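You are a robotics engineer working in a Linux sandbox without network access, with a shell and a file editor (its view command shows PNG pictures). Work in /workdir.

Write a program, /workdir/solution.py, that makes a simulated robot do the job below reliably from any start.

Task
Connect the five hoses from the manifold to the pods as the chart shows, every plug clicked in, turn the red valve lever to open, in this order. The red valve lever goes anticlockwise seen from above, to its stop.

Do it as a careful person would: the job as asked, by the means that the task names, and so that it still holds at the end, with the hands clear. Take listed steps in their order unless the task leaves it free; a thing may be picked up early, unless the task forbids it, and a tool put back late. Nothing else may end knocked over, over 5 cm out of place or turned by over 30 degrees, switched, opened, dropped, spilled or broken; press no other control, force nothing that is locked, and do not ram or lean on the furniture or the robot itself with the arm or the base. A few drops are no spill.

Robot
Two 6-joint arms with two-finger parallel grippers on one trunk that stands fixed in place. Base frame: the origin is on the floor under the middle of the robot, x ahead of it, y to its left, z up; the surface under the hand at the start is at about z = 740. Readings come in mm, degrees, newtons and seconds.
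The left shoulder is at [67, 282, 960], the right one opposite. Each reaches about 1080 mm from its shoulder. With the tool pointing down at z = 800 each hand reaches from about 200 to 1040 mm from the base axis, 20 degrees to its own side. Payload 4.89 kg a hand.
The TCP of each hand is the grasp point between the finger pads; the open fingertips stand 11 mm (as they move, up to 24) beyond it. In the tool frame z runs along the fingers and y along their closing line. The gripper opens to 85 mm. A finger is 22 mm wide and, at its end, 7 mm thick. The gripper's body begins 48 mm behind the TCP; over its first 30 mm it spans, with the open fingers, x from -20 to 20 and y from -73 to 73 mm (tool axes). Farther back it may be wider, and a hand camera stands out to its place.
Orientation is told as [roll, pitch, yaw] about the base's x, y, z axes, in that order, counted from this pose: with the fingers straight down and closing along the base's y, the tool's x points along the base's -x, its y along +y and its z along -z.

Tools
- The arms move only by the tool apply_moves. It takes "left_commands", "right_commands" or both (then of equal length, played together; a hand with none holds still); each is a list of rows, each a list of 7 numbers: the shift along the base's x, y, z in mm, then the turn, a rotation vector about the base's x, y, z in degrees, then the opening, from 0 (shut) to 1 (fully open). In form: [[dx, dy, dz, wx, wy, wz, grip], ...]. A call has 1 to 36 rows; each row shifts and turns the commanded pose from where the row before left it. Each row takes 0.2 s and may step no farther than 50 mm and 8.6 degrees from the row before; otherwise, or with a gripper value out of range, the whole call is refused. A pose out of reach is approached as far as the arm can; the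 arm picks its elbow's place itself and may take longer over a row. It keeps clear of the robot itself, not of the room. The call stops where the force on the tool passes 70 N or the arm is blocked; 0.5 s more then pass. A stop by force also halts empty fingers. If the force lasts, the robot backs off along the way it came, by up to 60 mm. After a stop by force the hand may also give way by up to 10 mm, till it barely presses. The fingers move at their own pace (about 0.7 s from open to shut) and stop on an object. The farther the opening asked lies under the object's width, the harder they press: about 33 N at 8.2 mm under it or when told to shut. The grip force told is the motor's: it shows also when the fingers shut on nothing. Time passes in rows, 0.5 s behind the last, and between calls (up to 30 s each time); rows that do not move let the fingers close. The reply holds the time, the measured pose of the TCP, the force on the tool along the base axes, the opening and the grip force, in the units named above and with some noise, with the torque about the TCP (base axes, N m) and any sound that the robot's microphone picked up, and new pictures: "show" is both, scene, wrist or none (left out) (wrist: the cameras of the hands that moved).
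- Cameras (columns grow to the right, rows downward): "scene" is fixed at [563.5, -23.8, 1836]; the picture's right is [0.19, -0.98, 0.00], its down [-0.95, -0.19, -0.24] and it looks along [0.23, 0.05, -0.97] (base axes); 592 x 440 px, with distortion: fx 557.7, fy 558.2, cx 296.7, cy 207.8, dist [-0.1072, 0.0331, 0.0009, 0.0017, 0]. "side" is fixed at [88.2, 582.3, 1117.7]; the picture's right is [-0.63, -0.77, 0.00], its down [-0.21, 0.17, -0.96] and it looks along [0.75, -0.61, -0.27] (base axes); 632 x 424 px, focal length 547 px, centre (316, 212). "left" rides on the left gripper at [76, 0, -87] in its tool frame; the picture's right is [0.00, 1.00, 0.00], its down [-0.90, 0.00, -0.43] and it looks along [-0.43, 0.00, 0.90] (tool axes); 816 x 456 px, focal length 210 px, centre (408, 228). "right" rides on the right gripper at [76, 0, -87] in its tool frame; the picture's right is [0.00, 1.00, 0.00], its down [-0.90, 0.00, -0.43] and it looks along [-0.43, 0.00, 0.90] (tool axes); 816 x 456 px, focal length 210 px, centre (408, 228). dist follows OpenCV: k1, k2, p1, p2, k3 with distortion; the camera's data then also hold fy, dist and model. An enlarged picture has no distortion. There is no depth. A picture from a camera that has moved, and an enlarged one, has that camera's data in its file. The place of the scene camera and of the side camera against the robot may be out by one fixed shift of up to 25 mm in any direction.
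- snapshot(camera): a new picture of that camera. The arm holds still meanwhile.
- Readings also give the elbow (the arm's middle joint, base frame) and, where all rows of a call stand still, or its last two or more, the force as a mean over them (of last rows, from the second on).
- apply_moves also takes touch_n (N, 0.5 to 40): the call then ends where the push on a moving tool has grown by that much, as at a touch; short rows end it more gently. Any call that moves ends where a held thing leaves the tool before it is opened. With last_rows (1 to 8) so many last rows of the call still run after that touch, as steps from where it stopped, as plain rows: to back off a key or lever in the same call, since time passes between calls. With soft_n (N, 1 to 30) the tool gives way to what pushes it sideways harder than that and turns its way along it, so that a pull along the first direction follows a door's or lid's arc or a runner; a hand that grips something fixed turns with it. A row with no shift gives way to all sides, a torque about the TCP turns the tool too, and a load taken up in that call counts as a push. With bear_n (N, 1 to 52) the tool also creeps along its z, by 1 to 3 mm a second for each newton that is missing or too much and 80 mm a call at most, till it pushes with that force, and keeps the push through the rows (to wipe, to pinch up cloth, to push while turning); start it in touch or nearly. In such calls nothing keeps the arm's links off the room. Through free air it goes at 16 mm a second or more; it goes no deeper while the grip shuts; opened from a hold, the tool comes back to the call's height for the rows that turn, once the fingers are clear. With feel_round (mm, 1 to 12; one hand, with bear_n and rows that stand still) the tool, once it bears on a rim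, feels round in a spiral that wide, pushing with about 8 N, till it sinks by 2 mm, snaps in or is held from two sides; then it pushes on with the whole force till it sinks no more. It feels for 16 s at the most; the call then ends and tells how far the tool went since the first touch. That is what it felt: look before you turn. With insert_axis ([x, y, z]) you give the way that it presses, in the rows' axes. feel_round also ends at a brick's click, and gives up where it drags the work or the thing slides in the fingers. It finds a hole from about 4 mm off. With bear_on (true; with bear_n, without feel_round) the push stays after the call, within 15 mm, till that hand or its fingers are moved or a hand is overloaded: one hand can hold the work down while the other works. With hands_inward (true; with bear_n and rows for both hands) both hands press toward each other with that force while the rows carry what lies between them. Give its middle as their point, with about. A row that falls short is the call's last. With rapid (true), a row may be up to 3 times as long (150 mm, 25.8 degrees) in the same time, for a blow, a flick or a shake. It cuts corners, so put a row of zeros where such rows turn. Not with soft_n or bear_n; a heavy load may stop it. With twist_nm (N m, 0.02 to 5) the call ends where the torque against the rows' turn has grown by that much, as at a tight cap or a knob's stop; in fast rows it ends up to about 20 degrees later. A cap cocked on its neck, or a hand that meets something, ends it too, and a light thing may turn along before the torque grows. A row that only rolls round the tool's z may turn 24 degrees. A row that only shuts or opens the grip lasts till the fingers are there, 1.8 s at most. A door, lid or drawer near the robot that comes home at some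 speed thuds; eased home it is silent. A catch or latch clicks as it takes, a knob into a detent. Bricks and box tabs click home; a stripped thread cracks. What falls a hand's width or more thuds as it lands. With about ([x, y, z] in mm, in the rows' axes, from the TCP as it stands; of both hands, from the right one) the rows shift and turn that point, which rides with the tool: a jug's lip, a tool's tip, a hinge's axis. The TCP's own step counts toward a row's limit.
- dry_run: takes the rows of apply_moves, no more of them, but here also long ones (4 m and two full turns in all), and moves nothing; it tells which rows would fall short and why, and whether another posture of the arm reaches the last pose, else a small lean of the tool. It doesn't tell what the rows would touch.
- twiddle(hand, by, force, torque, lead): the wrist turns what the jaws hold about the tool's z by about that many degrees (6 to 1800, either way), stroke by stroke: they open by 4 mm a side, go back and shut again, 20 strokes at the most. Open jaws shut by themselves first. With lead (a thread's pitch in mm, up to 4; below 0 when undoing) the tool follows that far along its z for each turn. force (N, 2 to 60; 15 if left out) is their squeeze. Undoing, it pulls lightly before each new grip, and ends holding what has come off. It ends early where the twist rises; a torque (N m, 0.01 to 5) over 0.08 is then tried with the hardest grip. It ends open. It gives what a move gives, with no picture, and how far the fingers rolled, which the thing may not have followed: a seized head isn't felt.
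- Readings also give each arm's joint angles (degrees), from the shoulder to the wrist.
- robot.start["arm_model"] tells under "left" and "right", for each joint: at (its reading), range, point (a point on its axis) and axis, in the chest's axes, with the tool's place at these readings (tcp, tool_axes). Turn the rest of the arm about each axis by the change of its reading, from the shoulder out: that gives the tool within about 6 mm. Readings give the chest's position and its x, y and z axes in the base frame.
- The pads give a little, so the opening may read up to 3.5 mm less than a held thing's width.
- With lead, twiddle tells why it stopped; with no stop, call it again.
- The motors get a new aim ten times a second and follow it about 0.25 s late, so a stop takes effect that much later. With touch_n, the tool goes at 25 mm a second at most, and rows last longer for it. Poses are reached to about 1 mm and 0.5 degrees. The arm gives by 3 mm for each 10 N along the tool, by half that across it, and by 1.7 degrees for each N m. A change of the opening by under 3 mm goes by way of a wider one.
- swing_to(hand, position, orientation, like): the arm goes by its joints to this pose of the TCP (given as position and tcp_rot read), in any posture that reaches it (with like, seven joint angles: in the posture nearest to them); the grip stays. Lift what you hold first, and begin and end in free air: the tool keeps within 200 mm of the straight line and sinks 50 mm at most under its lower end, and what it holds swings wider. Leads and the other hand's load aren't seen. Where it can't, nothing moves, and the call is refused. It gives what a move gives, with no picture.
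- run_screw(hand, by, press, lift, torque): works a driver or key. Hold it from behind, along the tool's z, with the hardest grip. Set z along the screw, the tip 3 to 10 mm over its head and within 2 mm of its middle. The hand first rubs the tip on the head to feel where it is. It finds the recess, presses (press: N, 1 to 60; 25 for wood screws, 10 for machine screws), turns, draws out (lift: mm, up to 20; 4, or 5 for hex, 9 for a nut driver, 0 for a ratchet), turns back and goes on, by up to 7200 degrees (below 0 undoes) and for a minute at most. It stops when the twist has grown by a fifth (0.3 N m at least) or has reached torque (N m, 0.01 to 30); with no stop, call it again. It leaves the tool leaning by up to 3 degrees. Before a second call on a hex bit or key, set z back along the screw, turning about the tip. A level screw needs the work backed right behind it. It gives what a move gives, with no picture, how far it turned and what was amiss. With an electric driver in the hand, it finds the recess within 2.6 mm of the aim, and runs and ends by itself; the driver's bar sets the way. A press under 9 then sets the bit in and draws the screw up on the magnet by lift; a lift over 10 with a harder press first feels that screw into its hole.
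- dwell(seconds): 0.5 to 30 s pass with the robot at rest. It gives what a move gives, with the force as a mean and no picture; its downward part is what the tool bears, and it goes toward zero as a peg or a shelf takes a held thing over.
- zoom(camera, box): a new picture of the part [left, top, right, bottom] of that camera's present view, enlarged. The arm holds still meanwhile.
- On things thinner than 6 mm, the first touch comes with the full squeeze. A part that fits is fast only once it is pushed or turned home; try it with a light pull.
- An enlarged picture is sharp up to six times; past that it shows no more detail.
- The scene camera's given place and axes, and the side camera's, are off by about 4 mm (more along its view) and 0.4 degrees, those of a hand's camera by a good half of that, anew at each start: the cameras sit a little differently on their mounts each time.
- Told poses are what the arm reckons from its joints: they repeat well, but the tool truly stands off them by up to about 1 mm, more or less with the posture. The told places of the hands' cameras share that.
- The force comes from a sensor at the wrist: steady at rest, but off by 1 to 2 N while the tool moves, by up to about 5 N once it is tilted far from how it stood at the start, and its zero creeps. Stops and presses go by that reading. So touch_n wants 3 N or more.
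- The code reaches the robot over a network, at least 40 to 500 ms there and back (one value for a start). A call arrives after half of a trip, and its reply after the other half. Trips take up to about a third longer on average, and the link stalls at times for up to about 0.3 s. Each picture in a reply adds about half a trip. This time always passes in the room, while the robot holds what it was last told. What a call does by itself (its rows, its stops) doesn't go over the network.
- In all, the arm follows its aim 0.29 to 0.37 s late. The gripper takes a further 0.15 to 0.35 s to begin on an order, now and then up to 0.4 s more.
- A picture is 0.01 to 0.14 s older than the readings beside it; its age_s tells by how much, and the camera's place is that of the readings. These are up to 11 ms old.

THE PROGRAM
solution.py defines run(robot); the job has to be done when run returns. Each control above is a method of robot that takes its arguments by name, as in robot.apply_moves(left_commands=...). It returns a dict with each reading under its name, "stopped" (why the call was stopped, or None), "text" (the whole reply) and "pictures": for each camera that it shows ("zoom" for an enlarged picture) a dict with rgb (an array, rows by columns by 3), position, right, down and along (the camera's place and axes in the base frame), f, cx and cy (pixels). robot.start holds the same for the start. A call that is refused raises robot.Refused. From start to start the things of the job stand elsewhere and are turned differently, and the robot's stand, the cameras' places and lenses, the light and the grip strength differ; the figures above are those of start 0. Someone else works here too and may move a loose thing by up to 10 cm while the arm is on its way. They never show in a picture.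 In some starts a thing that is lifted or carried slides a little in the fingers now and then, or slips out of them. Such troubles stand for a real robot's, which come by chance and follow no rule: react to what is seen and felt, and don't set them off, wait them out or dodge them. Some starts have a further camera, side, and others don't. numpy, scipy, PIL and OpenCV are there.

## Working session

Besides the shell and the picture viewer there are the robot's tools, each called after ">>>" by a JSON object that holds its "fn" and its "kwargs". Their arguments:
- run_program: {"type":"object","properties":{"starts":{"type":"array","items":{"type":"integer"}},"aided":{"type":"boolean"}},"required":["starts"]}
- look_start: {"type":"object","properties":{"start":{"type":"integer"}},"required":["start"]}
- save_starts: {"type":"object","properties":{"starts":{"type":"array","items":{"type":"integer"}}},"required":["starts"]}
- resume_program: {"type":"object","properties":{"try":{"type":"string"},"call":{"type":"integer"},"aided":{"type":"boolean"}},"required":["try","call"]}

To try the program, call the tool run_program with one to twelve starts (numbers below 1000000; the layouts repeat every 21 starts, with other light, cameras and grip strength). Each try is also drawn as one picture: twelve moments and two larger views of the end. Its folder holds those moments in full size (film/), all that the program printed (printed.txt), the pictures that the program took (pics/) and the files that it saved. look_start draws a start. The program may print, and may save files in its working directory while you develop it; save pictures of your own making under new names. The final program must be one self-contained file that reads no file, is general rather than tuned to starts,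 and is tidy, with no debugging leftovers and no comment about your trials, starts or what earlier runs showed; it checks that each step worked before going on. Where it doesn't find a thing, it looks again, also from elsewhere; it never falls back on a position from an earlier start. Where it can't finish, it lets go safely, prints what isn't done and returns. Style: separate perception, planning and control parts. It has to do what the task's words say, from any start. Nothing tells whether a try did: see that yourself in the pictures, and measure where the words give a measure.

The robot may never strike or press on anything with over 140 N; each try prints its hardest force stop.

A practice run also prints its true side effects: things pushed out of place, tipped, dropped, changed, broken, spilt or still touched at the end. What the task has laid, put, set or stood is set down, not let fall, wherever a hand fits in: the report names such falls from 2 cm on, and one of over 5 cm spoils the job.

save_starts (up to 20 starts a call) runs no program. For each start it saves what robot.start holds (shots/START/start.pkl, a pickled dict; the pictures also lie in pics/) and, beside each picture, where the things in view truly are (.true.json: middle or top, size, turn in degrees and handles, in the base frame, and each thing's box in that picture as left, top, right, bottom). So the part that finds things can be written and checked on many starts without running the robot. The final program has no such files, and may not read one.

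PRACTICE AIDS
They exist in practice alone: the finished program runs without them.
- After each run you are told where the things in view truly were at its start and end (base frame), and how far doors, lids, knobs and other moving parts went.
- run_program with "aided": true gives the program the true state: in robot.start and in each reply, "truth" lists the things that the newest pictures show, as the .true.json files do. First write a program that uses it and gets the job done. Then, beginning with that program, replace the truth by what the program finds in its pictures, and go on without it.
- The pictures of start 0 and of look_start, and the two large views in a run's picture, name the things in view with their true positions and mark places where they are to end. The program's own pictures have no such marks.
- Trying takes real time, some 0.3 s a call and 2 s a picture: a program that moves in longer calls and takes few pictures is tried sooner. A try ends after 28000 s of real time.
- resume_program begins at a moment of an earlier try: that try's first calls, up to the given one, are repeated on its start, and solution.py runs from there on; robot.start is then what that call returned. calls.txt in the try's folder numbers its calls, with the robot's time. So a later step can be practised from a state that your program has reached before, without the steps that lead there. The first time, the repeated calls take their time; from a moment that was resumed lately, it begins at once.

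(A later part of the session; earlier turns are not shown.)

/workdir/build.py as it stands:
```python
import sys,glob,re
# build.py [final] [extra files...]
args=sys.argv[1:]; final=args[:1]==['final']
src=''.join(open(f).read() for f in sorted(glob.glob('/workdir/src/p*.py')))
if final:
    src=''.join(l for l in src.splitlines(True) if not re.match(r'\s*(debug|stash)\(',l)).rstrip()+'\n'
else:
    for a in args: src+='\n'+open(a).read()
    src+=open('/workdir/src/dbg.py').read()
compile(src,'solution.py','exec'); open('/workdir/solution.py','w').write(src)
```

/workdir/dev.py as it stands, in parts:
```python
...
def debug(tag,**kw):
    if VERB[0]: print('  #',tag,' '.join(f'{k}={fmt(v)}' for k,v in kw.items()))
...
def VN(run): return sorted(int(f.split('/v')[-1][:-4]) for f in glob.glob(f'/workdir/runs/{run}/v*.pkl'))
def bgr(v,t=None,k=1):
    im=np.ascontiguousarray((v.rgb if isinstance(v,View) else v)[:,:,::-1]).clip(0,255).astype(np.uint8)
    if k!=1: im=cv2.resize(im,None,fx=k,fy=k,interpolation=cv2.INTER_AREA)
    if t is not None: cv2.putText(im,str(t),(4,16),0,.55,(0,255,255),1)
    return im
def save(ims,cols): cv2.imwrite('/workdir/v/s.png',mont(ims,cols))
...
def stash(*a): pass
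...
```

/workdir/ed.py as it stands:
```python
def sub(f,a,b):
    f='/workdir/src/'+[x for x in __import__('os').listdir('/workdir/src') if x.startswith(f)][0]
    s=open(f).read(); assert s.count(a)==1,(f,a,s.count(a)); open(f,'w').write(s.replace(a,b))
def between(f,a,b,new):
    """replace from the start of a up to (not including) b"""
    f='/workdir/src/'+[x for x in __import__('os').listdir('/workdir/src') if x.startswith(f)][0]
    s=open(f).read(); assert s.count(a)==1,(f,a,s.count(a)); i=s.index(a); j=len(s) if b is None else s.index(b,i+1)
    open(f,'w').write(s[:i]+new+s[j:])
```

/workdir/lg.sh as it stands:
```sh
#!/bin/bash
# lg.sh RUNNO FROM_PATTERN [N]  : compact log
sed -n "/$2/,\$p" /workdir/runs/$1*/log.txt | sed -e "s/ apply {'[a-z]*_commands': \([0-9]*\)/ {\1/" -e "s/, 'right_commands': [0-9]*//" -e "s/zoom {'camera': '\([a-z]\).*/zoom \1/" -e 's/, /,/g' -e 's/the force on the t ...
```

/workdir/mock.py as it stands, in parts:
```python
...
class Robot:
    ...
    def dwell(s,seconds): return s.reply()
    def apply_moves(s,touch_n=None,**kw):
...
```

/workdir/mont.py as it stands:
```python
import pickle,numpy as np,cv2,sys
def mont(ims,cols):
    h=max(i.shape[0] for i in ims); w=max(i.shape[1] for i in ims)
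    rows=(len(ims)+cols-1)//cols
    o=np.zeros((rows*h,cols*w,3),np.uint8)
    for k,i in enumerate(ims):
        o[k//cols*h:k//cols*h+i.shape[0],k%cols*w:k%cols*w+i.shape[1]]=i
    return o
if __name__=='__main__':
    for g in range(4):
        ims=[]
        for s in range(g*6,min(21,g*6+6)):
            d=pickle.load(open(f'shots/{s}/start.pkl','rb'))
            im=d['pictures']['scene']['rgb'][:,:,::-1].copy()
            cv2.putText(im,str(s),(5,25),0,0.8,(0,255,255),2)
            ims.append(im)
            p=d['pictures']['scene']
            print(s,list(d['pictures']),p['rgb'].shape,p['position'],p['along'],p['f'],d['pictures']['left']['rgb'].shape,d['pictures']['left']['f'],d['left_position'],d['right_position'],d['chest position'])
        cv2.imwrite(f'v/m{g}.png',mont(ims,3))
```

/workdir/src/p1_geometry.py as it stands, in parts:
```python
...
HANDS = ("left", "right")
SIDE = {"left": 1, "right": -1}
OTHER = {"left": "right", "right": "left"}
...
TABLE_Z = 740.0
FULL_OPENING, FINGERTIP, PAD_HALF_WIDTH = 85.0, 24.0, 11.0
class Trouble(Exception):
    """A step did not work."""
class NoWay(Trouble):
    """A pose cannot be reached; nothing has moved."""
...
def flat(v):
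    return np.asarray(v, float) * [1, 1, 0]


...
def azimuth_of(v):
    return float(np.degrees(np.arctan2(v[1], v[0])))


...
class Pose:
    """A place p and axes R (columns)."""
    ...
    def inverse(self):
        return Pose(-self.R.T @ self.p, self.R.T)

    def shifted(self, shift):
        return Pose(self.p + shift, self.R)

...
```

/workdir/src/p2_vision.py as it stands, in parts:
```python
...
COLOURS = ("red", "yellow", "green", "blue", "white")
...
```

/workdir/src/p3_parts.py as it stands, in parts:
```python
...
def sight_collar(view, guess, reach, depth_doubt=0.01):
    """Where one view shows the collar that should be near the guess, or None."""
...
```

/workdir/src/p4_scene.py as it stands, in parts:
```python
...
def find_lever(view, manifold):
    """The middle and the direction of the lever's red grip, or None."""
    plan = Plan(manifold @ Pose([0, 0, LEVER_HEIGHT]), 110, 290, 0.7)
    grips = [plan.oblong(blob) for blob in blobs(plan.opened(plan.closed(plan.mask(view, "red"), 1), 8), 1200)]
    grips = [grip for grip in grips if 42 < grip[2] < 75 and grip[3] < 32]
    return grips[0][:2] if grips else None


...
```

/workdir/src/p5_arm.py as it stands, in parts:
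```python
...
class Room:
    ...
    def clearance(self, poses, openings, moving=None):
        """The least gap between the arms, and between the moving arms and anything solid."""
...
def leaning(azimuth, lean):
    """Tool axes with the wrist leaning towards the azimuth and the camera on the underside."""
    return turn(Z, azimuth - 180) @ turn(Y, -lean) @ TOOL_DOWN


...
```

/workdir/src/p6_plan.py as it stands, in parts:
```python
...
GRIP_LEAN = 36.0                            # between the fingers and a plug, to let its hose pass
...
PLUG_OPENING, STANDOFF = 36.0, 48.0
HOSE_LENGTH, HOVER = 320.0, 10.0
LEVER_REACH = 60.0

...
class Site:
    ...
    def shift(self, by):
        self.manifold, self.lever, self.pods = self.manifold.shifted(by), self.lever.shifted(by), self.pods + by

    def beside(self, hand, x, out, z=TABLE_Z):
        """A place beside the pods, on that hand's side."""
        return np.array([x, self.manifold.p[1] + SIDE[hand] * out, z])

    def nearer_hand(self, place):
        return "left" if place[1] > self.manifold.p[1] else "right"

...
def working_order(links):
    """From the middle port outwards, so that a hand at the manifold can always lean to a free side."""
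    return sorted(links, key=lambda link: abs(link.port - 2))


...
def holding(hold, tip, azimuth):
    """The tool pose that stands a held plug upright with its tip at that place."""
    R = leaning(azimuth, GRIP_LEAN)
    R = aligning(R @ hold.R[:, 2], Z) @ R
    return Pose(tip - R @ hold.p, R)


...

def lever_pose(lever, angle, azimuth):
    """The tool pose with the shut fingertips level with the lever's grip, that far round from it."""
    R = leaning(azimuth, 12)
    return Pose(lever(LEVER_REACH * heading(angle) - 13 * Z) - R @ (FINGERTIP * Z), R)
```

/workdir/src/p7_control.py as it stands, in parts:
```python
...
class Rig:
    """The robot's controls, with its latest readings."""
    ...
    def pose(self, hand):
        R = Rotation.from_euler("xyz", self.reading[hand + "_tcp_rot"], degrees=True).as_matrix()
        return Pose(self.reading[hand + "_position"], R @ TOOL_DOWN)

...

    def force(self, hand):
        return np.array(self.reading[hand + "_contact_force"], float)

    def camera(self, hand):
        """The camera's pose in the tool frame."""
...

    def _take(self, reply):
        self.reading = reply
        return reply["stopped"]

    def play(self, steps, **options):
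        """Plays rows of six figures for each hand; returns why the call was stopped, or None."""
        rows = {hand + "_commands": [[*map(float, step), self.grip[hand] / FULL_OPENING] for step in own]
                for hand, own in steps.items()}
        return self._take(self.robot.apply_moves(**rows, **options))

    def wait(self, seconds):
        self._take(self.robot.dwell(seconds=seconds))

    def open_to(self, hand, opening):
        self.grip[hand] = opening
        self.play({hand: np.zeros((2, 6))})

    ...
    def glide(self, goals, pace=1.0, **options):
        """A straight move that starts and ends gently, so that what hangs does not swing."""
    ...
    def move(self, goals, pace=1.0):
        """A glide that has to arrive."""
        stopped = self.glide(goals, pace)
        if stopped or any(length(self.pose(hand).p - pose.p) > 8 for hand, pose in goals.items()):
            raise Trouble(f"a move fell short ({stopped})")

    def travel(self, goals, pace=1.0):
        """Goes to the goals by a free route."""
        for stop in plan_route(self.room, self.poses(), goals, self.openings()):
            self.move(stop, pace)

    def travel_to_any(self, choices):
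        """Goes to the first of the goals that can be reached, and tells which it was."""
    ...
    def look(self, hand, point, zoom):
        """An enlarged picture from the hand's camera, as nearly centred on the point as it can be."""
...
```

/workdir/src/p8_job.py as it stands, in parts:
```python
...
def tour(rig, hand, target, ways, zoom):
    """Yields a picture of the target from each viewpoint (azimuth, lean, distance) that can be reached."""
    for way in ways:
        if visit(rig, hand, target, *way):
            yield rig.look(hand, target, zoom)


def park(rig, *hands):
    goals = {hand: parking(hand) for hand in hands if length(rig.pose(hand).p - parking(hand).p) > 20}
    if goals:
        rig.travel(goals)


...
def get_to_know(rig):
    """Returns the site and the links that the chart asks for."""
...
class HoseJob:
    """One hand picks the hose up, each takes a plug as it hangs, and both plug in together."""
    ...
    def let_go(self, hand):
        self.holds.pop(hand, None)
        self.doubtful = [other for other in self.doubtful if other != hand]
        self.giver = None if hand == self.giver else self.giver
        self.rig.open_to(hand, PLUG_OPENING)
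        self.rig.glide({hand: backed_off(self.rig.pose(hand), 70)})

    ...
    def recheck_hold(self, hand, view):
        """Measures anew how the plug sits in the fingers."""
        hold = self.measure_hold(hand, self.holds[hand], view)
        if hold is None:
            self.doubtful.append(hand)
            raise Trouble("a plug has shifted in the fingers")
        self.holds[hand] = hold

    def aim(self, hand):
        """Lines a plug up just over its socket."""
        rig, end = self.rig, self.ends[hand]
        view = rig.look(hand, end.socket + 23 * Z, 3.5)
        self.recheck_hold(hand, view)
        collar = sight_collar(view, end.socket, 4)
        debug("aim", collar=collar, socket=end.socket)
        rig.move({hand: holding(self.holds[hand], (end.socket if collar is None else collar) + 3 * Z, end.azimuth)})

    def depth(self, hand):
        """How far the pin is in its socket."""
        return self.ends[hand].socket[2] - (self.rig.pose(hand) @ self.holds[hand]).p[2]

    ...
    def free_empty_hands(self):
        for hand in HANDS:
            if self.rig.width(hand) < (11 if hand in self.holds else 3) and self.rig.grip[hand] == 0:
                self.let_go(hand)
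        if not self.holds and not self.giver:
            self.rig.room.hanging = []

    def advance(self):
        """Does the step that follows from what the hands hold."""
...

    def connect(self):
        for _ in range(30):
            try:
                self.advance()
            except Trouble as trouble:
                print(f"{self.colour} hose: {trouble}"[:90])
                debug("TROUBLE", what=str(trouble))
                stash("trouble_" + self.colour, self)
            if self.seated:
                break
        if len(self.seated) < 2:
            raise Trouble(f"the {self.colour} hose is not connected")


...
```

```bash
cd /workdir && ls runs | tail -8 && ./lg.sh 026_start4 'valve' 40 220 2>/dev/null | head -40; ls runs/026*; cat mock.py | head -120
```

```text
025_start19
025_start4
025_start6
025_start9
026_start19
026_start4
026_start6
026_start9
  == valve
319 t801.6 {23} L [520.6,430.7,1099.5] [-0.2,-0.1,0.1] F[-1.1,-0.9,0.7] w24.0/0.0 
320 t804.6 {9} R [846.4,-197.3,858.4] [-0.1,-11.9,69.9] F[-0.1,0.1,0.5] w0.0/30.5 
321 t806.8 {5} R [845.9,-197.7,798.8] [0.0,-11.9,70.0] F[-0.5,0.0,1.0] w0.0/30.6 
322 t808.5 {3,'touch_n': 15} R [841.8,-208.2,799.5] [-0.1,-12.1,70.1] F[0.6,2.9,-0.3] w0.0/31.3 
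323 t810.2 {3,'touch_n': 15} R [839.4,-220.3,798.8] [-0.1,-12.0,70.0] F[0.7,3.7,0.8] w0.0/30.3 
324 t811.9 {3,'touch_n': 15} R [839.5,-233.5,799.1] [0.0,-12.0,70.0] F[0.2,2.6,0.0] w0.0/30.2 
325 t813.6 {3,'touch_n': 15} R [842.5,-245.3,798.6] [0.0,-11.9,69.9] F[-1.5,2.8,0.7] w0.0/30.8 
326 t815.4 {3,'touch_n': 15} R [848.1,-255.8,798.8] [0.0,-11.9,70.0] F[-1.3,3.2,0.1] w0.0/30.8 
327 t817.1 {3,'touch_n': 15} R [855.6,-266.7,798.8] [0.0,-11.9,69.9] F[0.3,0.7,0.2] w0.0/30.7 
328 t818.9 {3,'touch_n': 15} R [864.1,-273.8,799.1] [0.1,-11.9,70.0] F[-2.5,2.6,0.0] w0.0/30.9 
329 t820.5 {3,'touch_n': 15} R [875.8,-280.6,798.3] [0.0,-11.9,70.0] F[-1.3,0.3,0.6] w0.0/30.5 
330 t822.2 {3,'touch_n': 15} R [877.0,-280.9,798.7] [0.6,-11.8,70.1] F[-2.5,-0.2,1.1] w0.0/30.5 stopped in row 3 (right hand): touch
331 t824.8 {7} R [867.1,-281.4,898.8] [0.1,-12.1,70.1] F[0.5,0.1,-0.7] w0.0/30.9 
332 t829.4 {17} R [520.0,-430.0,1100.2] [0.3,0.0,0.1] F[0.1,0.3,0.7] w0.0/30.3 
runs/026_start19:
calls.txt
film
film.png
log.txt
pics
printed.txt
s022_known.pkl
s044_picked_green.pkl
s065_both_green.pkl
s083_done_green.pkl
s103_picked_yellow.pkl
s134_both_yellow.pkl
s151_done_yellow.pkl
s171_picked_blue.pkl
s205_both_blue.pkl
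s222_done_blue.pkl
s243_picked_red.pkl
s265_both_red.pkl
s282_done_red.pkl
s302_picked_white.pkl
s322_both_white.pkl
s340_done_white.pkl
s340_valve.pkl
solution.py
v003.pkl
v005.pkl
v007.pkl
v009.pkl
v011.pkl
v013.pkl
v016.pkl
v018.pkl
v020.pkl
v022.pkl
v025.pkl
v027.pkl
v029.pkl
v031.pkl
v033.pkl
v035.pkl
v046.pkl
v047.pkl
v048.pkl
v050.pkl
v053.pkl
v058.pkl
v059.pkl
v061.pkl
v062.pkl
v065.pkl
v070.pkl
v074.pkl
v086.pkl
v088.pkl
v090.pkl
v092.pkl
v094.pkl
v105.pkl
v106.pkl
v107.pkl
v109.pkl
v112.pkl
v117.pkl
v118.pkl
v120.pkl
v123.pkl
v128.pkl
v129.pkl
v131.pkl
v134.pkl
v139.pkl
v142.pkl
v154.pkl
v156.pkl
v158.pkl
v160.pkl
v162.pkl
v173.pkl
v174.pkl
v175.pkl
v177.pkl
v179.pkl
v182.pkl
v187.pkl
v188.pkl
v190.pkl
v193.pkl
v198.pkl
v199.pkl
v201.pkl
v202.pkl
v205.pkl
v210.pkl
v213.pkl
v224.pkl
v226.pkl
v228.pkl
v230.pkl
v232.pkl
v234.pkl
v245.pkl
v246.pkl
v247.pkl
v249.pkl
v251.pkl
v254.pkl
v259.pkl
v260.pkl
v262.pkl
v265.pkl
v270.pkl
v273.pkl
v285.pkl
v287.pkl
v289.pkl
v291.pkl
v293.pkl
v304.pkl
v305.pkl
v306.pkl
v308.pkl
v311.pkl
v316.pkl
v317.pkl
v319.pkl
v322.pkl
v327.pkl
v331.pkl

runs/026_start4:
calls.txt
film
film.png
log.txt
pics
printed.txt
s022_known.pkl
s045_picked_green.pkl
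s067_both_green.pkl
s084_done_green.pkl
s104_picked_yellow.pkl
s124_both_yellow.pkl
s141_done_yellow.pkl
s162_picked_blue.pkl
s183_both_blue.pkl
s200_done_blue.pkl
s221_picked_red.pkl
s241_both_red.pkl
s258_done_red.pkl
s278_picked_white.pkl
s300_both_white.pkl
s318_done_white.pkl
s318_valve.pkl
solution.py
v003.pkl
v005.pkl
v007.pkl
v009.pkl
v011.pkl
v013.pkl
v016.pkl
v018.pkl
v020.pkl
v022.pkl
v025.pkl
v027.pkl
v029.pkl
v031.pkl
v033.pkl
v035.pkl
v047.pkl
v048.pkl
v049.pkl
v051.pkl
v054.pkl
v060.pkl
v061.pkl
v063.pkl
v064.pkl
v067.pkl
v072.pkl
v075.pkl
v087.pkl
v089.pkl
v091.pkl
v093.pkl
v095.pkl
v106.pkl
v107.pkl
v108.pkl
v110.pkl
v113.pkl
v118.pkl
v119.pkl
v121.pkl
v124.pkl
v129.pkl
v132.pkl
v144.pkl
v146.pkl
v148.pkl
v150.pkl
v152.pkl
v164.pkl
v165.pkl
v166.pkl
v168.pkl
v171.pkl
v177.pkl
v178.pkl
v180.pkl
v183.pkl
v188.pkl
v191.pkl
v202.pkl
v204.pkl
v206.pkl
v208.pkl
v210.pkl
v212.pkl
v223.pkl
v224.pkl
v225.pkl
v227.pkl
v230.pkl
v235.pkl
v236.pkl
v238.pkl
v241.pkl
v246.pkl
v249.pkl
v261.pkl
v263.pkl
v265.pkl
v267.pkl
v269.pkl
v280.pkl
v281.pkl
v282.pkl
v284.pkl
v285.pkl
v286.pkl
v289.pkl
v294.pkl
v295.pkl
v297.pkl
v300.pkl
v305.pkl
v308.pkl

runs/026_start6:
calls.txt
film
film.png
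log.txt
pics
printed.txt
s022_known.pkl
s045_picked_green.pkl
s066_both_green.pkl
s083_done_green.pkl
s103_picked_yellow.pkl
s123_both_yellow.pkl
s140_done_yellow.pkl
s161_picked_blue.pkl
s184_trouble_blue.pkl
s193_both_blue.pkl
s210_done_blue.pkl
s232_picked_red.pkl
s254_both_red.pkl
s271_done_red.pkl
s291_picked_white.pkl
s314_both_white.pkl
s331_done_white.pkl
s331_valve.pkl
solution.py
v003.pkl
v005.pkl
v007.pkl
v009.pkl
v011.pkl
v013.pkl
v016.pkl
v018.pkl
v020.pkl
v022.pkl
v025.pkl
v027.pkl
v029.pkl
v031.pkl
v033.pkl
v035.pkl
v047.pkl
v048.pkl
v049.pkl
v051.pkl
v054.pkl
v060.pkl
v061.pkl
v063.pkl
v066.pkl
v071.pkl
v074.pkl
v086.pkl
v088.pkl
v090.pkl
v092.pkl
v094.pkl
v105.pkl
v106.pkl
v107.pkl
v109.pkl
v112.pkl
v117.pkl
v118.pkl
v120.pkl
v123.pkl
v128.pkl
v131.pkl
v143.pkl
v145.pkl
v147.pkl
v149.pkl
v151.pkl
v163.pkl
v164.pkl
v165.pkl
v167.pkl
v170.pkl
v176.pkl
v177.pkl
v179.pkl
v182.pkl
v187.pkl
v188.pkl
v190.pkl
v193.pkl
v198.pkl
v201.pkl
v212.pkl
v214.pkl
v216.pkl
v218.pkl
v220.pkl
v222.pkl
v234.pkl
v235.pkl
v236.pkl
v238.pkl
v239.pkl
v240.pkl
v243.pkl
v248.pkl
v249.pkl
v251.pkl
v254.pkl
v259.pkl
v262.pkl
v274.pkl
v276.pkl
v278.pkl
v280.pkl
v282.pkl
v293.pkl
v294.pkl
v295.pkl
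v298.pkl
v299.pkl
v300.pkl
v303.pkl
v308.pkl
v309.pkl
v311.pkl
v314.pkl
v319.pkl
v322.pkl

runs/026_start9:
calls.txt
film
film.png
log.txt
pics
printed.txt
s022_known.pkl
s044_picked_green.pkl
s064_both_green.pkl
s081_done_green.pkl
s101_picked_yellow.pkl
s121_both_yellow.pkl
s138_done_yellow.pkl
s159_picked_blue.pkl
s180_both_blue.pkl
s183_trouble_blue.pkl
s195_both_blue.pkl
s212_done_blue.pkl
s233_picked_red.pkl
s257_both_red.pkl
s275_done_red.pkl
s295_picked_white.pkl
s317_both_white.pkl
s334_done_white.pkl
s334_valve.pkl
solution.py
v003.pkl
v005.pkl
v007.pkl
v009.pkl
v011.pkl
v013.pkl
v016.pkl
v018.pkl
v020.pkl
v022.pkl
v025.pkl
v027.pkl
v029.pkl
v031.pkl
v033.pkl
v035.pkl
v046.pkl
v047.pkl
v048.pkl
v050.pkl
v053.pkl
v058.pkl
v059.pkl
v061.pkl
v064.pkl
v069.pkl
v072.pkl
v084.pkl
v086.pkl
v088.pkl
v090.pkl
v092.pkl
v103.pkl
v104.pkl
v105.pkl
v107.pkl
v110.pkl
v115.pkl
v116.pkl
v118.pkl
v121.pkl
v126.pkl
v129.pkl
v141.pkl
v143.pkl
v145.pkl
v147.pkl
v149.pkl
v161.pkl
v162.pkl
v163.pkl
v165.pkl
v168.pkl
v174.pkl
v175.pkl
v177.pkl
v180.pkl
v188.pkl
v189.pkl
v191.pkl
v192.pkl
v195.pkl
v200.pkl
v203.pkl
v214.pkl
v216.pkl
v218.pkl
v220.pkl
v222.pkl
v224.pkl
v235.pkl
v236.pkl
v237.pkl
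v239.pkl
v240.pkl
v241.pkl
v242.pkl
v243.pkl
v246.pkl
v251.pkl
v252.pkl
v254.pkl
v257.pkl
v262.pkl
v266.pkl
v278.pkl
v280.pkl
v282.pkl
v284.pkl
v286.pkl
v297.pkl
v298.pkl
v299.pkl
v301.pkl
v302.pkl
v303.pkl
v306.pkl
v311.pkl
v312.pkl
v314.pkl
v317.pkl
v322.pkl
v325.pkl
# kinematic mock: python3 mock.py [layouts...] ; env J=jitter mm, V=1 verbose, ROT=random heading
import dev,json,os,copy,time
from dev import *
VERB[0]=bool(os.environ.get('V')); J=float(os.environ.get('J',0)); rng=np.random.default_rng(int(os.environ.get('SEED',0)))
rig0,site0,links=ST('024_start7','known')
class Robot:
    def __init__(s): s.p={h:parking(h) for h in HANDS}; s.w=dict.fromkeys(HANDS,85.); s.t=0; s.job=None; s.low={}
    def reply(s,stopped=None,**k):
        r=dict(stopped=stopped,time=s.t,**k)
        for h in HANDS:
            r[h+'_position']=s.p[h].p; r[h+'_tcp_rot']=Rotation.from_matrix(s.p[h].R@TOOL_DOWN).as_euler('xyz',degrees=True); r[h+'_width']=s.w[h]; r[h+'_contact_force']=np.zeros(3)
        return r
    def dwell(s,seconds): return s.reply()
    def apply_moves(s,touch_n=None,**kw):
        rows={h:kw[h+'_commands'] for h in HANDS if h+'_commands' in kw}; n=len(list(rows.values())[0]); assert 1<=n<=36 and all(len(r)==n for r in rows.values())
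        s.t+=n*.2+.8
        f=sys._getframe(1); names=[]
        while f: names.append(f.f_code.co_name); f=f.f_back
        who=[x for x in names if x not in('play','glide','move','travel','travel_to_any','shift','visit','tour','open_to')][0]
        for i in range(n):
            for h,R in rows.items():
                r=np.array(R[i]); assert length(r[:3])<=50 and length(r[3:6])<=8.6 and 0<=r[6]<=1,r
                s.p[h]=Pose(s.p[h].p+r[:3],Rotation.from_rotvec(r[3:6],degrees=True).as_matrix()@s.p[h].R)
                if r[6]>0: s.w[h]=r[6]*85
                elif who in('pinch','take_plug','open_valve','push_lever') and (who!='pinch' or not r[:3].any()): s.w[h]={'pinch':5.5,'take_plug':14.4}.get(who,0)
                if touch_n:
                    if who=='pinch' and s.p[h].p[2]<764: s.p[h].p[2]=763.5; return s.reply('touch')
                    if who=='push_home':
                        d=s.job.depth(h)
                        if r[2]>0 or d>14.5: s.p[h].p[2]=s.job.ends[h].socket[2]-14.5+(s.p[h].p-(s.p[h]@s.job.holds[h]).p)[2]; return s.reply('touch',heard='snap')
                        s.rig.reading=s.reply()
            if who not in('pinch','push_home','enter','open_valve','push_lever') and (i%2 or i==n-1):
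                for k,c,lim in (('c',s.rig.room.clearance(s.p,s.w,list(rows)),0),('h',min(s.rig.room.hose_clearance(h,s.p[h],s.w[h]) for h in rows) if who not in('close_in','take_plug','let_go') else 99,-14)):
                    if c<lim: s.low[k+':'+who]=min(s.low.get(k+':'+who,0),round(max(c,-999)))
        return s.reply()
class V:
    def __init__(s,pose): s.pose=pose
Rig.look=lambda s,h,p,z:V(s.pose(h)@s.camera(h))
dev.still_lies=lambda *a:True; dev.sight_collar=lambda *a:None; dev.measure_held_plug=lambda v,t,h:h; dev.measure_plug=lambda v,c,g:g
class TM:
    def __init__(s,v,m,*a): s.m=m; s.plan=s
    def hose(s,c): return 1 if length(flat(R.hose.points.mean(0)-s.m))<330 else None
    def oblong(s,m): return [R.hose.points.mean(0)]
dev.TableMap=TM; dev.find_hose=lambda *a:R.hose
def plugs(view,colour,near):
    job=R.job
    if job.holds: (h,hold),=job.holds.items(); return [dangling(job.rig.pose(h)@hold)]
    t=job.rig.pose(job.giver); return [Pose(t(24*Z)-205*Z+k*50*unit(flat(t.R@R.across))) for k in (1,-1)]
dev.find_plugs=plugs
_r=raising
def raising(site,room,now,hand,hose):
    R.across=np.cross(Z,hose.legs())@now[hand].R; w=_r(site,room,now,hand,hose); R.note='b%d a%d'%(length(flat(now[hand].p-hose.bend)),angle_between(w[-1].R[:,2],-Z)+.5); return w
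dev.raising=raising
dev.print=lambda *a:R.msgs.append(a[0].split(': ')[-1])
def layout(s):
    T=set()
    for f in glob.glob(f'shots/{s}/pics/*.true.json'):
        d=json.load(open(f)); d=d if isinstance(d,list) else d.get('things',d)
        T|={(t['name'],tuple(t['centre'])) for t in d}
    return T
for s in map(int,sys.argv[1:] or range(21)):
    T=layout(s); y0=[c for n,c in T if 'lever' in n][0][1]+170
    rig,site=copy.deepcopy((rig0,site0)); R=rig.robot=Robot(); R.rig=rig; rig.reading=R.reply()
    site.shift(y0*Y); site.sockets={h:v+y0*Y for h,v in site.sockets.items()}; ch=rig.room.solids[-1]; ch.pose=ch.pose.shifted(y0*Y); rig.room.solids=site.boxes()+[ch]
    out=[]
    for link in working_order(links):
        c=link.colour; P_=[np.array(x) for n,x in T if n==c+' hose plug']; H=[np.array(x) for n,x in T if n==c+' hose']
        m=flat(P_[0]+P_[1])/2+743*Z; u=unit(flat(H[0]-m)); m=m+flat(rng.uniform(-J,J,3))
        if os.environ.get('ROT'): m=m+90*u; u=heading(rng.uniform(0,360)); m=m-90*u
        w=23*np.cross(Z,u)
        pts=tube(m+25*u+w,*[m+155*u+w*np.cos(a)+u*23*np.sin(a) for a in np.linspace(0,np.pi,12)],m+25*u-w)[:,:3]
        R.hose=LyingHose(pts,unit(np.gradient(pts,axis=0)),{o:np.full(len(pts),5.) for o in TUBE_OPENINGS},m+178*u,m+10*u)
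        R.job=job=HoseJob(rig,site,link); R.low={}; R.msgs=[]; R.note=''
        try: job.connect()
        except Trouble as e: out.append(f'{c} FAIL {set(R.msgs)} bend={R.hose.bend}'); break
        if R.low or R.msgs or job.twist_limit>45 or R.note not in ('b0 a72','b1 a72'): out.append(f'{c} {R.note} {R.low or ""} {R.msgs or ""} {"tw%d"%job.twist_limit if job.twist_limit>45 else ""}')
    print(s,y0,'t%d'%R.t,' | '.join(out).replace("'",""),flush=True)
```

```bash
cd /workdir && cat > /tmp/e.py <<'EOF'
from ed import *
between('p8','    def aim(self, hand):','    def depth(self, hand):','''    def aim(self, hand):
        """Lines a plug up just over its socket."""
        rig, end = self.rig, self.ends[hand]
        view = rig.look(hand, end.socket + 23 * Z, 3.5)
        self.recheck_hold(hand, view)
        collar = sight_collar(view, end.socket, 4, 3.0)
        debug("aim", collar=collar, socket=end.socket)
        mouth = end.socket if collar is None else end.socket + flat(collar - end.socket)
        rig.move({hand: holding(self.holds[hand], mouth + 3 * Z, end.azimuth)})

''')
sub('p7','''    def wait(self, seconds):
        self._take(self.robot.dwell(seconds=seconds))

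''','')
sub('p7','''    def force(self, hand):
        return np.array(self.reading[hand + "_contact_force"], float)

''','')
between('p7','    def _take(self, reply):','    def open_to','''    def play(self, steps, **options):
        """Plays rows of six figures for each hand; returns why the call was stopped, or None."""
        rows = {hand + "_commands": [[*map(float, step), self.grip[hand] / FULL_OPENING] for step in own]
                for hand, own in steps.items()}
        try:
            self.reading = self.robot.apply_moves(**rows, **options)
        except self.robot.Refused as refusal:
            raise NoWay(f"a move was refused ({refusal})") from None
        return self.reading["stopped"]

''')
between('p8','    def connect(self):',None,'''    def put_down(self):
        """Lays the hose on a free part of the table, plugs first, and takes the hands away."""
        rig = self.rig
        self.free_empty_hands()
        hand, *others = [hand for hand in HANDS if hand == self.giver or hand in self.holds] or [None]
        if hand is None:
            return
        for other in others:
            self.let_go(other)
        rig.room.hanging = []
        park(rig, OTHER[hand])
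        ways = list(layings(self.site, rig.room, hand, rig.pose(hand), self.side))
        for stop in ways[rig.travel_to_any({hand: way[0]} for way in ways)][1:]:
            rig.move({hand: stop})
        rig.shift(hand, -LAYING_HEIGHT * Z, 12, touch_n=3)
        self.let_go(hand)

    def connect(self):
        """Works till both plugs are in, starting afresh where a step keeps failing. Tells whether they are."""
        setbacks = 0
        for _ in range(45):
            try:
                if setbacks >= 3:
                    setbacks = 0
                    self.put_down()
                self.advance()
                setbacks = 0
            except Trouble as trouble:
                setbacks += 1
                print(f"{self.colour} hose: {trouble}")
                debug("TROUBLE", what=str(trouble))
                stash("trouble_" + self.colour, self)
            if self.seated:
                return len(self.seated) == 2
        self.put_down()
        return False


# ======================================================================================
# Control: the valve, and the whole job
# ======================================================================================


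def loose_links(rig, site, links):
    """The links of which a socket is seen to be empty."""
    for hand in HANDS[::-1]:
        park(rig, OTHER[hand])
        ways = [(SIDE[hand] * azimuth, lean, 360) for azimuth, lean in ((180, 45), (150, 35), (110, 40), (180, 15))]
        for view in tour(rig, hand, site.sockets[hand].mean(0), ways, 2.2):
            debug("inspect")
    return []


def lever_angle(rig, site, hand):
    """How far the lever stands anticlockwise from where it was found."""
    ways = [(SIDE[hand] * azimuth, lean, 320) for azimuth, lean in ((150, 15), (110, 20), (180, 30))]
    for view in tour(rig, hand, site.lever.p, ways, 2):
        grip = find_lever(view, site.manifold)
        debug("lever", grip=grip and site.lever.inverse()(grip[0]))
        if grip:
            return azimuth_of(site.lever.inverse()(grip[0]))
    raise Trouble("the lever cannot be seen")


def push_lever(rig, site, hand, angle, force):
    """Pushes the lever on from that angle with the shut fingertips; tells whether it met a stop."""
    way = [lever_pose(site.lever, step, SIDE[hand] * 110) for step in np.arange(angle - 27, VALVE_TRAVEL + 15, 4.0)]
    rig.grip[hand] = 0.0
    rig.travel({hand: way[0].shifted(45 * Z)})
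    stopped = False
    if not rig.shift(hand, -45 * Z, 9, touch_n=8):
        shifts = np.diff([pose.p for pose in way], axis=0)
        stopped = any(rig.play({hand: np.c_[part, np.zeros_like(part)]}, touch_n=force)
                      for part in np.array_split(shifts, len(shifts) // 3))
    rig.glide({hand: rig.pose(hand).shifted(10 * site.lever.R[:, 0] + 100 * Z)})
    return stopped


def open_valve(rig, site):
    """Turns the lever to its stop, and looks whether it stays there."""
    hand, angle = site.nearer_hand(site.lever.p), 0
    park(rig, OTHER[hand])
    for force in (15, 22, 30):
        stopped = push_lever(rig, site, hand, angle, force)
        angle = lever_angle(rig, site, hand)
        debug("valve", stopped=stopped, angle=angle)
        if stopped and angle > VALVE_TRAVEL - 8:
            return
    raise Trouble("the lever does not go to its stop")


def work(rig, undone):
    """Does the job, striking each finished part from the list."""
    site, links = get_to_know(rig)
    stash("known", rig, site, links)
    connected = [link for link in working_order(links) if HoseJob(rig, site, link).connect()]
    stash("valve", rig, site, links)
    loose = loose_links(rig, site, connected)
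    for link in connected:
        if link not in loose:
            undone.remove(f"{link.colour} hose")
    if len(undone) > 1:
        raise Trouble("the valve stays shut while a hose is missing")
    open_valve(rig, site)
    undone.remove("valve")


def run(robot):
    rig, undone = Rig(robot), [f"{colour} hose" for colour in COLOURS] + ["valve"]
    for step in (lambda: work(rig, undone), lambda: park(rig, *HANDS)):
        try:
            step()
        except Trouble as trouble:
            print(f"Stopped: {trouble}.")
    print(f"Not done: {', '.join(undone)}." if undone else "All five hoses are connected and the valve is open.")
''')
sub('p6','''def lever_pose(''','''def layings(site, room, hand, pose, side):
    """Yields ways (lists of stops) to let a hanging hose down on the table, drawing it towards the robot."""
    for where, out, R in itertools.product((side, OTHER[side]), (330, 420, 270), (pose.R, leaning(180, GRIP_LEAN))):
        way = [Pose(site.beside(where, x, out, TABLE_Z + height), R)
               for x, height in ((860, 340), (840, 200), (740, FINGERTIP + LAYING_HEIGHT))]
        if all(room.clearance({hand: stop}, {hand: PLUG_OPENING}) > 5 for stop in way):
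            yield way


def lever_pose(''')
sub('p6','LEVER_REACH = 60.0','LAYING_HEIGHT = 60.0\nLEVER_REACH, VALVE_TRAVEL = 60.0, 90.0')
EOF
PYTHONPATH=. python3 /tmp/e.py && sed -i 's/try: job.connect()/try: assert job.connect()/; s/except Trouble as e: out.append/except (Trouble,AssertionError) as e: out.append/' mock.py && python3 mock.py 0 8 && python3 build.py && nproc
```

```text
0 0.0 t515 
8 -100.0 t501 blue b41 a72    | red b6 a72   
2
```

```bash
cd /workdir && cat > x_drop.py <<'EOF'
_KINDS=[('offer',),('present',),('down2',),('down1','present'),('offer','present')]
_spot=HoseJob.spot_plugs; _plug=HoseJob.plug_in; _init=HoseJob.__init__; _K=[]
def _i(self,rig,site,link):
    _init(self,rig,site,link)
    if not _K: _K.append(int(abs(rig.robot.start['left_position'][0]*10))%5)
    _K[0]+=1; self.todo=list(_KINDS[_K[0]%5])
def _s(self,hand,near,facing):
    k='offer' if self.giver else 'present'
    if self.todo[:1]==[k]:
        self.todo.pop(0); self.rig.open_to(OTHER[hand],30); self.rig.open_to(OTHER[hand],0); print(self.colour,'DROP',k); debug('DROP',k=k,at=self.rig.pose(OTHER[hand]))
        self.rig.robot.snapshot(camera='scene')
    if self.todo[:1]==['down1'] and self.giver:
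        self.todo.pop(0); debug('PUTDOWN'); self.put_down(); self.rig.robot.snapshot(camera='scene'); raise Trouble('put down 1')
    return _spot(self,hand,near,facing)
def _p(self):
    if self.todo[:1]==['down2']:
        self.todo.pop(0); debug('PUTDOWN'); self.put_down(); self.rig.robot.snapshot(camera='scene'); raise Trouble('put down 2')
    return _plug(self)
HoseJob.spot_plugs=_s; HoseJob.plug_in=_p; HoseJob.__init__=_i
EOF
python3 build.py x_drop.py
```

```text
(no output)
```

>>> {"fn": "run_program", "kwargs": {"starts": [0,1,8,14], "aided": true}}

```text
start 0: the program ran to its end; ended at 1289 s after 608 calls; force stops 0; side effects: none; picture: runs/027_start0/film.png
truly, at the start (base frame, mm): red hose middle [836.0, -265.0, 744.0]; red hose plug middle [730.0, -248.0, 747.0], turned -85.0 degrees; red hose plug middle [734.0, -292.0, 747.0], turned -85.0 degrees; yellow hose middle [742.0, 315.0, 744.0]; yellow hose plug middle [637.0, 338.0, 747.0], turned -90.0 degrees; yellow hose plug middle [637.0, 294.0, 747.0], turned -90.0 degrees; green hose middle [768.0, -398.0, 744.0]; green hose plug middle [663.0, -378.0, 747.0], turned -89.0 degrees; green hose plug middle [664.0, -422.0, 747.0], turned -89.0 degrees; blue hose middle [788.0, 203.0, 744.0]; blue hose plug middle [690.0, 245.0, 747.0], turned -101.0 degrees; blue hose plug middle [681.0, 202.0, 747.0], turned -101.0 degrees; white hose middle [848.0, 425.0, 744.0]; white hose plug middle [742.0, 407.0, 747.0], turned -69.0 degrees; white hose plug middle [758.0, 366.0, 747.0], turned -69.0 degrees; red valve lever middle [856.0, -170.0, 785.0], turned to 0.0 degrees (shut 0.0, open 90.0)
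truly, at the end (base frame, mm): red hose middle [842.0, 75.0, 896.0]; red hose plug middle [900.0, 103.0, 795.0], turned -136.0 degrees; red hose plug middle [791.0, 64.0, 793.0], turned -158.0 degrees; yellow hose middle [815.0, 94.0, 889.0]; yellow hose plug middle [729.0, 128.0, 793.0], turned -11.0 degrees; yellow hose plug middle [900.0, 52.0, 795.0], turned -9.0 degrees; green hose middle [814.0, 2.0, 891.0]; green hose plug middle [729.0, 0.0, 793.0], turned 13.0 degrees; green hose plug middle [900.0, 0.0, 795.0], turned -10.0 degrees; blue hose middle [814.0, -89.0, 888.0]; blue hose plug middle [728.0, -128.0, 793.0], turned 36.0 degrees; blue hose plug middle [900.0, -52.0, 795.0], turned -5.0 degrees; white hose middle [846.0, -78.0, 896.0]; white hose plug middle [790.0, -64.0, 793.0], turned -21.0 degrees; white hose plug middle [900.0, -104.0, 795.0], turned -48.0 degrees; red valve lever middle [900.0, -214.0, 785.0], turned to 90.0 degrees (shut 0.0, open 90.0)
truly, parts that move: red valve lever turns from 0 (shut) to 90 (open) degrees: 0 at the start, 0 to 90 on the way, 90 at the end
green DROP offer
yellow DROP present
yellow hose: none of the poses can be reached
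blue hose: put down 2
red hose: put down 1
red DROP present
red hose: no hanging plug can be seen
white DROP offer
white DROP present
white hose: no hanging plug can be seen
All five hoses are connected and the valve is open.
real 1285 s cpu 148 s

start 1: the program ran to its end; ended at 1320 s after 623 calls; force stops 0; side effects: none; picture: runs/027_start1/film.png
truly, at the start (base frame, mm): red hose middle [879.0, -249.0, 745.0]; red hose plug middle [773.0, -223.0, 747.0], turned -74.0 degrees; red hose plug middle [785.0, -265.0, 747.0], turned -73.0 degrees; yellow hose middle [862.0, 257.0, 744.0]; yellow hose plug middle [782.0, 327.0, 747.0], turned -119.0 degrees; yellow hose plug middle [760.0, 289.0, 747.0], turned -119.0 degrees; green hose middle [868.0, -466.0, 744.0]; green hose plug middle [767.0, -434.0, 747.0], turned -96.0 degrees; green hose plug middle [762.0, -478.0, 747.0], turned -96.0 degrees; blue hose middle [753.0, 263.0, 750.0]; blue hose plug middle [651.0, 285.0, 748.0], turned -91.0 degrees; blue hose plug middle [650.0, 241.0, 748.0], turned -92.0 degrees; white hose middle [890.0, 383.0, 744.0]; white hose plug middle [796.0, 434.0, 747.0], turned -107.0 degrees; white hose plug middle [783.0, 392.0, 747.0], turned -107.0 degrees; red valve lever middle [856.0, -170.0, 785.0], turned to 0.0 degrees (shut 0.0, open 90.0)
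truly, at the end (base frame, mm): red hose middle [830.0, 72.0, 892.0]; red hose plug middle [900.0, 103.0, 795.0], turned -161.0 degrees; red hose plug middle [790.0, 64.0, 793.0], turned -154.0 degrees; yellow hose middle [813.0, 85.0, 889.0]; yellow hose plug middle [900.0, 52.0, 795.0], turned 175.0 degrees; yellow hose plug middle [728.0, 128.0, 793.0], turned 163.0 degrees; green hose middle [813.0, -3.0, 891.0]; green hose plug middle [900.0, -1.0, 795.0], turned -157.0 degrees; green hose plug middle [728.0, 0.0, 793.0], turned -179.0 degrees; blue hose middle [816.0, -88.0, 890.0]; blue hose plug middle [900.0, -53.0, 795.0], turned -171.0 degrees; blue hose plug middle [729.0, -128.0, 793.0], turned -148.0 degrees; white hose middle [846.0, -81.0, 896.0]; white hose plug middle [790.0, -64.0, 793.0], turned -22.0 degrees; white hose plug middle [900.0, -104.0, 795.0], turned -42.0 degrees; red valve lever middle [900.0, -214.0, 785.0], turned to 90.0 degrees (shut 0.0, open 90.0)
truly, parts that move: red valve lever turns from 0 (shut) to 90 (open) degrees: 0 at the start, 0 to 90 on the way, 90 at the end
green hose: put down 1
green DROP present
green hose: no hanging plug can be seen
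yellow DROP offer
yellow DROP present
yellow hose: no hanging plug can be seen
blue DROP offer
red DROP present
red hose: no hanging plug can be seen
white hose: put down 2
All five hoses are connected and the valve is open.
real 1327 s cpu 127 s

start 8: the program ran to its end; ended at 1390 s after 732 calls; force stops 0; side effects: none; picture: runs/027_start8/film.png
truly, at the start (base frame, mm): red hose middle [839.0, -375.0, 744.0]; red hose plug middle [733.0, -400.0, 747.0], turned -58.0 degrees; red hose plug middle [756.0, -438.0, 747.0], turned -58.0 degrees; yellow hose middle [730.0, 285.0, 752.0]; yellow hose plug middle [635.0, 251.0, 749.0], turned 100.0 degrees; yellow hose plug middle [644.0, 229.0, 748.0], turned 132.0 degrees; green hose middle [835.0, -539.0, 744.0]; green hose plug middle [729.0, -526.0, 747.0], turned -85.0 degrees; green hose plug middle [733.0, -570.0, 747.0], turned -85.0 degrees; blue hose middle [874.0, 122.0, 744.0]; blue hose plug middle [775.0, 161.0, 747.0], turned -99.0 degrees; blue hose plug middle [767.0, 117.0, 747.0], turned -99.0 degrees; white hose middle [826.0, 260.0, 745.0]; white hose plug middle [736.0, 316.0, 747.0], turned -109.0 degrees; white hose plug middle [726.0, 291.0, 748.0], turned -120.0 degrees; red valve lever middle [856.0, -270.0, 785.0], turned to 0.0 degrees (shut 0.0, open 90.0)
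truly, at the end (base frame, mm): red hose middle [855.0, -12.0, 895.0]; red hose plug middle [791.0, -36.0, 793.0], turned 23.0 degrees; red hose plug middle [900.0, 4.0, 795.0], turned 16.0 degrees; yellow hose middle [817.0, -4.0, 889.0]; yellow hose plug middle [728.0, 28.0, 793.0], turned -19.0 degrees; yellow hose plug middle [900.0, -48.0, 795.0], turned -1.0 degrees; green hose middle [814.0, -98.0, 891.0]; green hose plug middle [728.0, -100.0, 793.0], turned 4.0 degrees; green hose plug middle [900.0, -100.0, 795.0], turned -8.0 degrees; blue hose middle [814.0, -190.0, 889.0]; blue hose plug middle [728.0, -228.0, 793.0], turned 32.0 degrees; blue hose plug middle [900.0, -152.0, 795.0], turned -4.0 degrees; white hose middle [842.0, -186.0, 896.0]; white hose plug middle [900.0, -204.0, 795.0], turned 177.0 degrees; white hose plug middle [790.0, -164.0, 793.0], turned 152.0 degrees; red valve lever middle [900.0, -314.0, 785.0], turned to 90.0 degrees (shut 0.0, open 90.0)
truly, parts that move: red valve lever turns from 0 (shut) to 90 (open) degrees: 0 at the start, 0 to 90 on the way, 90 at the end
green DROP offer
yellow DROP present
yellow hose: a move fell short (None)
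yellow hose: a move fell short (None)
blue hose: put down 2
red hose: put down 1
red DROP present
red hose: a plug did not sit well in the fingers
red hose: a plug did not sit well in the fingers
red hose: a plug did not sit well in the fingers
red hose: the hose cannot be found
red hose: the hose cannot be found
white DROP offer
white DROP present
white hose: no hanging plug can be seen
All five hoses are connected and the valve is open.
real 1523 s cpu 167 s

start 14: the simulator could not run this start; take another
```

```bash
cd /workdir; ls runs | grep 027; ls runs/027_start14 2>/dev/null | wc -l; cat > /tmp/v.py <<'EOF'
from dev import *
ims=[]
for r in ('027_start0','027_start1','027_start8'):
    for n in VN(r):
        d=pickle.load(open(f'/workdir/runs/{r}/v%03d.pkl'%n,'rb'))
        if d['cam']=='scene':
            im=cv2.imdecode(d['pic']['rgb'],1)[60:400]
            ims.append(bgr(im,f'{r[-1]}:{n}',0.8))
save(ims,4)
EOF
PYTHONPATH=. python3 /tmp/v.py; grep -n -B3 -A1 'TROUBLE' runs/027_start8/log.txt | cut -c1-230 | head -70
```

```text
027_start0
027_start1
027_start14
027_start8
70
324-  # search_plugs found=[[1.00, [766.5 248.7 746.6]^[0.54 0.83 0.13]]]
325-  # measure_plug support=0.67 pose=[766.1 247.2 746.4]^[0.53 0.84 0.09] guess=[771.1 244.7 746.3]^[0.56 0.82 0.12]
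326-143 t278.5 apply {'left_commands': 5} L [797.0, 289.3, 769.4] [-7.7, 46.4, 49.3] F[1.1, 9.4, 14.9] w37.3/3.7 
327:  # TROUBLE what=a move fell short (None)
328-  == trouble_yellow
--
331-  # step twists={} doubtful=[] giver=None
332-146 t287.7 apply {'right_commands': 24} R [520.1, -429.1, 1100.4] [0.0, -0.4, 0.1] F[-0.3, 0.5, -0.6] w36.0/0.1 
333-147 t291.6 apply {'left_commands': 16} L [829.3, 233.0, 1059.3] [-0.3, 0.3, -0.2] F[0.1, 0.3, -0.1] w36.0/0.0 
334:  # TROUBLE what=a move fell short (None)
335-  == trouble_yellow
--
535-264 t509.2 apply {'left_commands': 2} L [739.3, 230.1, 786.5] [-0.5, -35.0, -30.0] F[-0.8, -1.7, 0.8] w36.0/0.0 
536-265 t511.1 apply {'left_commands': 6} L [705.1, 250.9, 843.8] [-0.4, -35.0, -30.0] F[-0.6, -2.0, 0.8] w36.0/0.0 
537-266 snapshot {'camera': 'scene'}
538:  # TROUBLE what=put down 2
539-  == trouble_blue
--
670-350 t669.6 apply {'right_commands': 2} R [739.1, -429.5, 793.7] [-0.1, -35.9, 0.0] F[-0.8, -1.0, 0.5] w36.0/0.1 
671-351 t671.5 apply {'right_commands': 6} R [697.9, -429.8, 850.0] [-0.1, -35.9, -0.1] F[-0.6, -0.6, 0.1] w36.0/0.0 
672-352 snapshot {'camera': 'scene'}
673:  # TROUBLE what=put down 1
674-  == trouble_red
--
752-398 zoom {'camera': 'right', 'box': [319, 206, 496, 305]}
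753-399 t750.6 apply {'right_commands': 2} R [655.5, -361.3, 903.5] [-3.0, -42.5, 22.1] F[-1.0, -0.8, 0.7] w36.0/0.1 
754-400 t752.4 apply {'right_commands': 6} R [610.4, -375.8, 954.9] [-3.0, -42.5, 22.1] F[-0.5, -0.2, 0.4] w36.0/0.1 
755:  # TROUBLE what=a plug did not sit well in the fingers
756-  == trouble_red
--
776-410 zoom {'camera': 'right', 'box': [319, 207, 496, 306]}
777-411 t767.0 apply {'right_commands': 2} R [644.4, -244.9, 902.8] [-2.7, -42.6, -18.5] F[-1.8, -1.4, 1.5] w36.0/0.1 
778-412 t768.9 apply {'right_commands': 6} R [600.8, -227.2, 955.2] [-2.7, -42.6, -18.4] F[-1.2, -1.3, 0.9] w36.0/0.1 
779:  # TROUBLE what=a plug did not sit well in the fingers
780-  == trouble_red
--
797-421 zoom {'camera': 'right', 'box': [320, 206, 497, 305]}
798-422 t782.6 apply {'right_commands': 2} R [656.0, -359.0, 903.1] [-2.3, -43.5, 11.8] F[-1.6, -0.8, 1.0] w36.0/0.1 
799-423 t784.5 apply {'right_commands': 6} R [608.3, -365.9, 953.3] [-2.3, -43.5, 11.8] F[-1.4, -0.9, 0.3] w36.0/0.0 
800:  # TROUBLE what=a plug did not sit well in the fingers
801-  == trouble_red
--
856-475 t890.4 apply {'left_commands': 7} L [806.3, 104.5, 971.0] [-0.3, -46.5, -0.3] F[0.1, -0.9, 0.3] w36.0/0.1 
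857-476 zoom {'camera': 'left', 'box': [182, 3, 635, 256]}
858-  # find_hose points=72 sure=0 plugs=2 z=[743. 743. 743. 743.]
859:  # TROUBLE what=the hose cannot be found
860-  == trouble_red
--
906-519 t975.2 apply {'left_commands': 7} L [977.9, 208.5, 874.3] [0.2, -75.9, -0.5] F[1.3, -1.1, 0.1] w36.0/0.0 
907-520 zoom {'camera': 'left', 'box': [120, 2, 573, 255]}
908-  # find_hose points=65 sure=0 plugs=1 z=[743. 743. 743. 743.]
909:  # TROUBLE what=the hose cannot be found
910-  == trouble_red
--
1339-638 t1200.5 apply {'left_commands': 6} L [600.8, 417.8, 1044.2] [-0.4, -64.0, -63.6] F[-0.6, -1.8, -0.7] w36.3/0.1 
1340-639 t1206.0 apply {'left_commands': 24} L [625.1, 156.7, 1044.6] [0.2, -64.0, 34.8] F[1.5, 0.5, -0.8] w36.3/0.0 
1341-640 zoom {'camera': 'left', 'box': [204, 14, 612, 242]}
1342:  # TROUBLE what=no hanging plug can be seen
1343-  == trouble_whiteTraceback (most recent call last):
  File "/tmp/v.py", line 1, in <module>
    from dev import *
  File "/workdir/dev.py", line 2, in <module>
    for f in sorted(glob.glob('/workdir/src/p*.py')): exec(compile(open(f).read(),f,'exec'))
                                                      ~~~~^^^^^^^^^^^^^^^^^^^^^^^^^^^^^^^^^^
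  File "/workdir/src/p1_geometry.py", line 4, in <module>
    import cv2
ModuleNotFoundError: No module named 'cv2'
```

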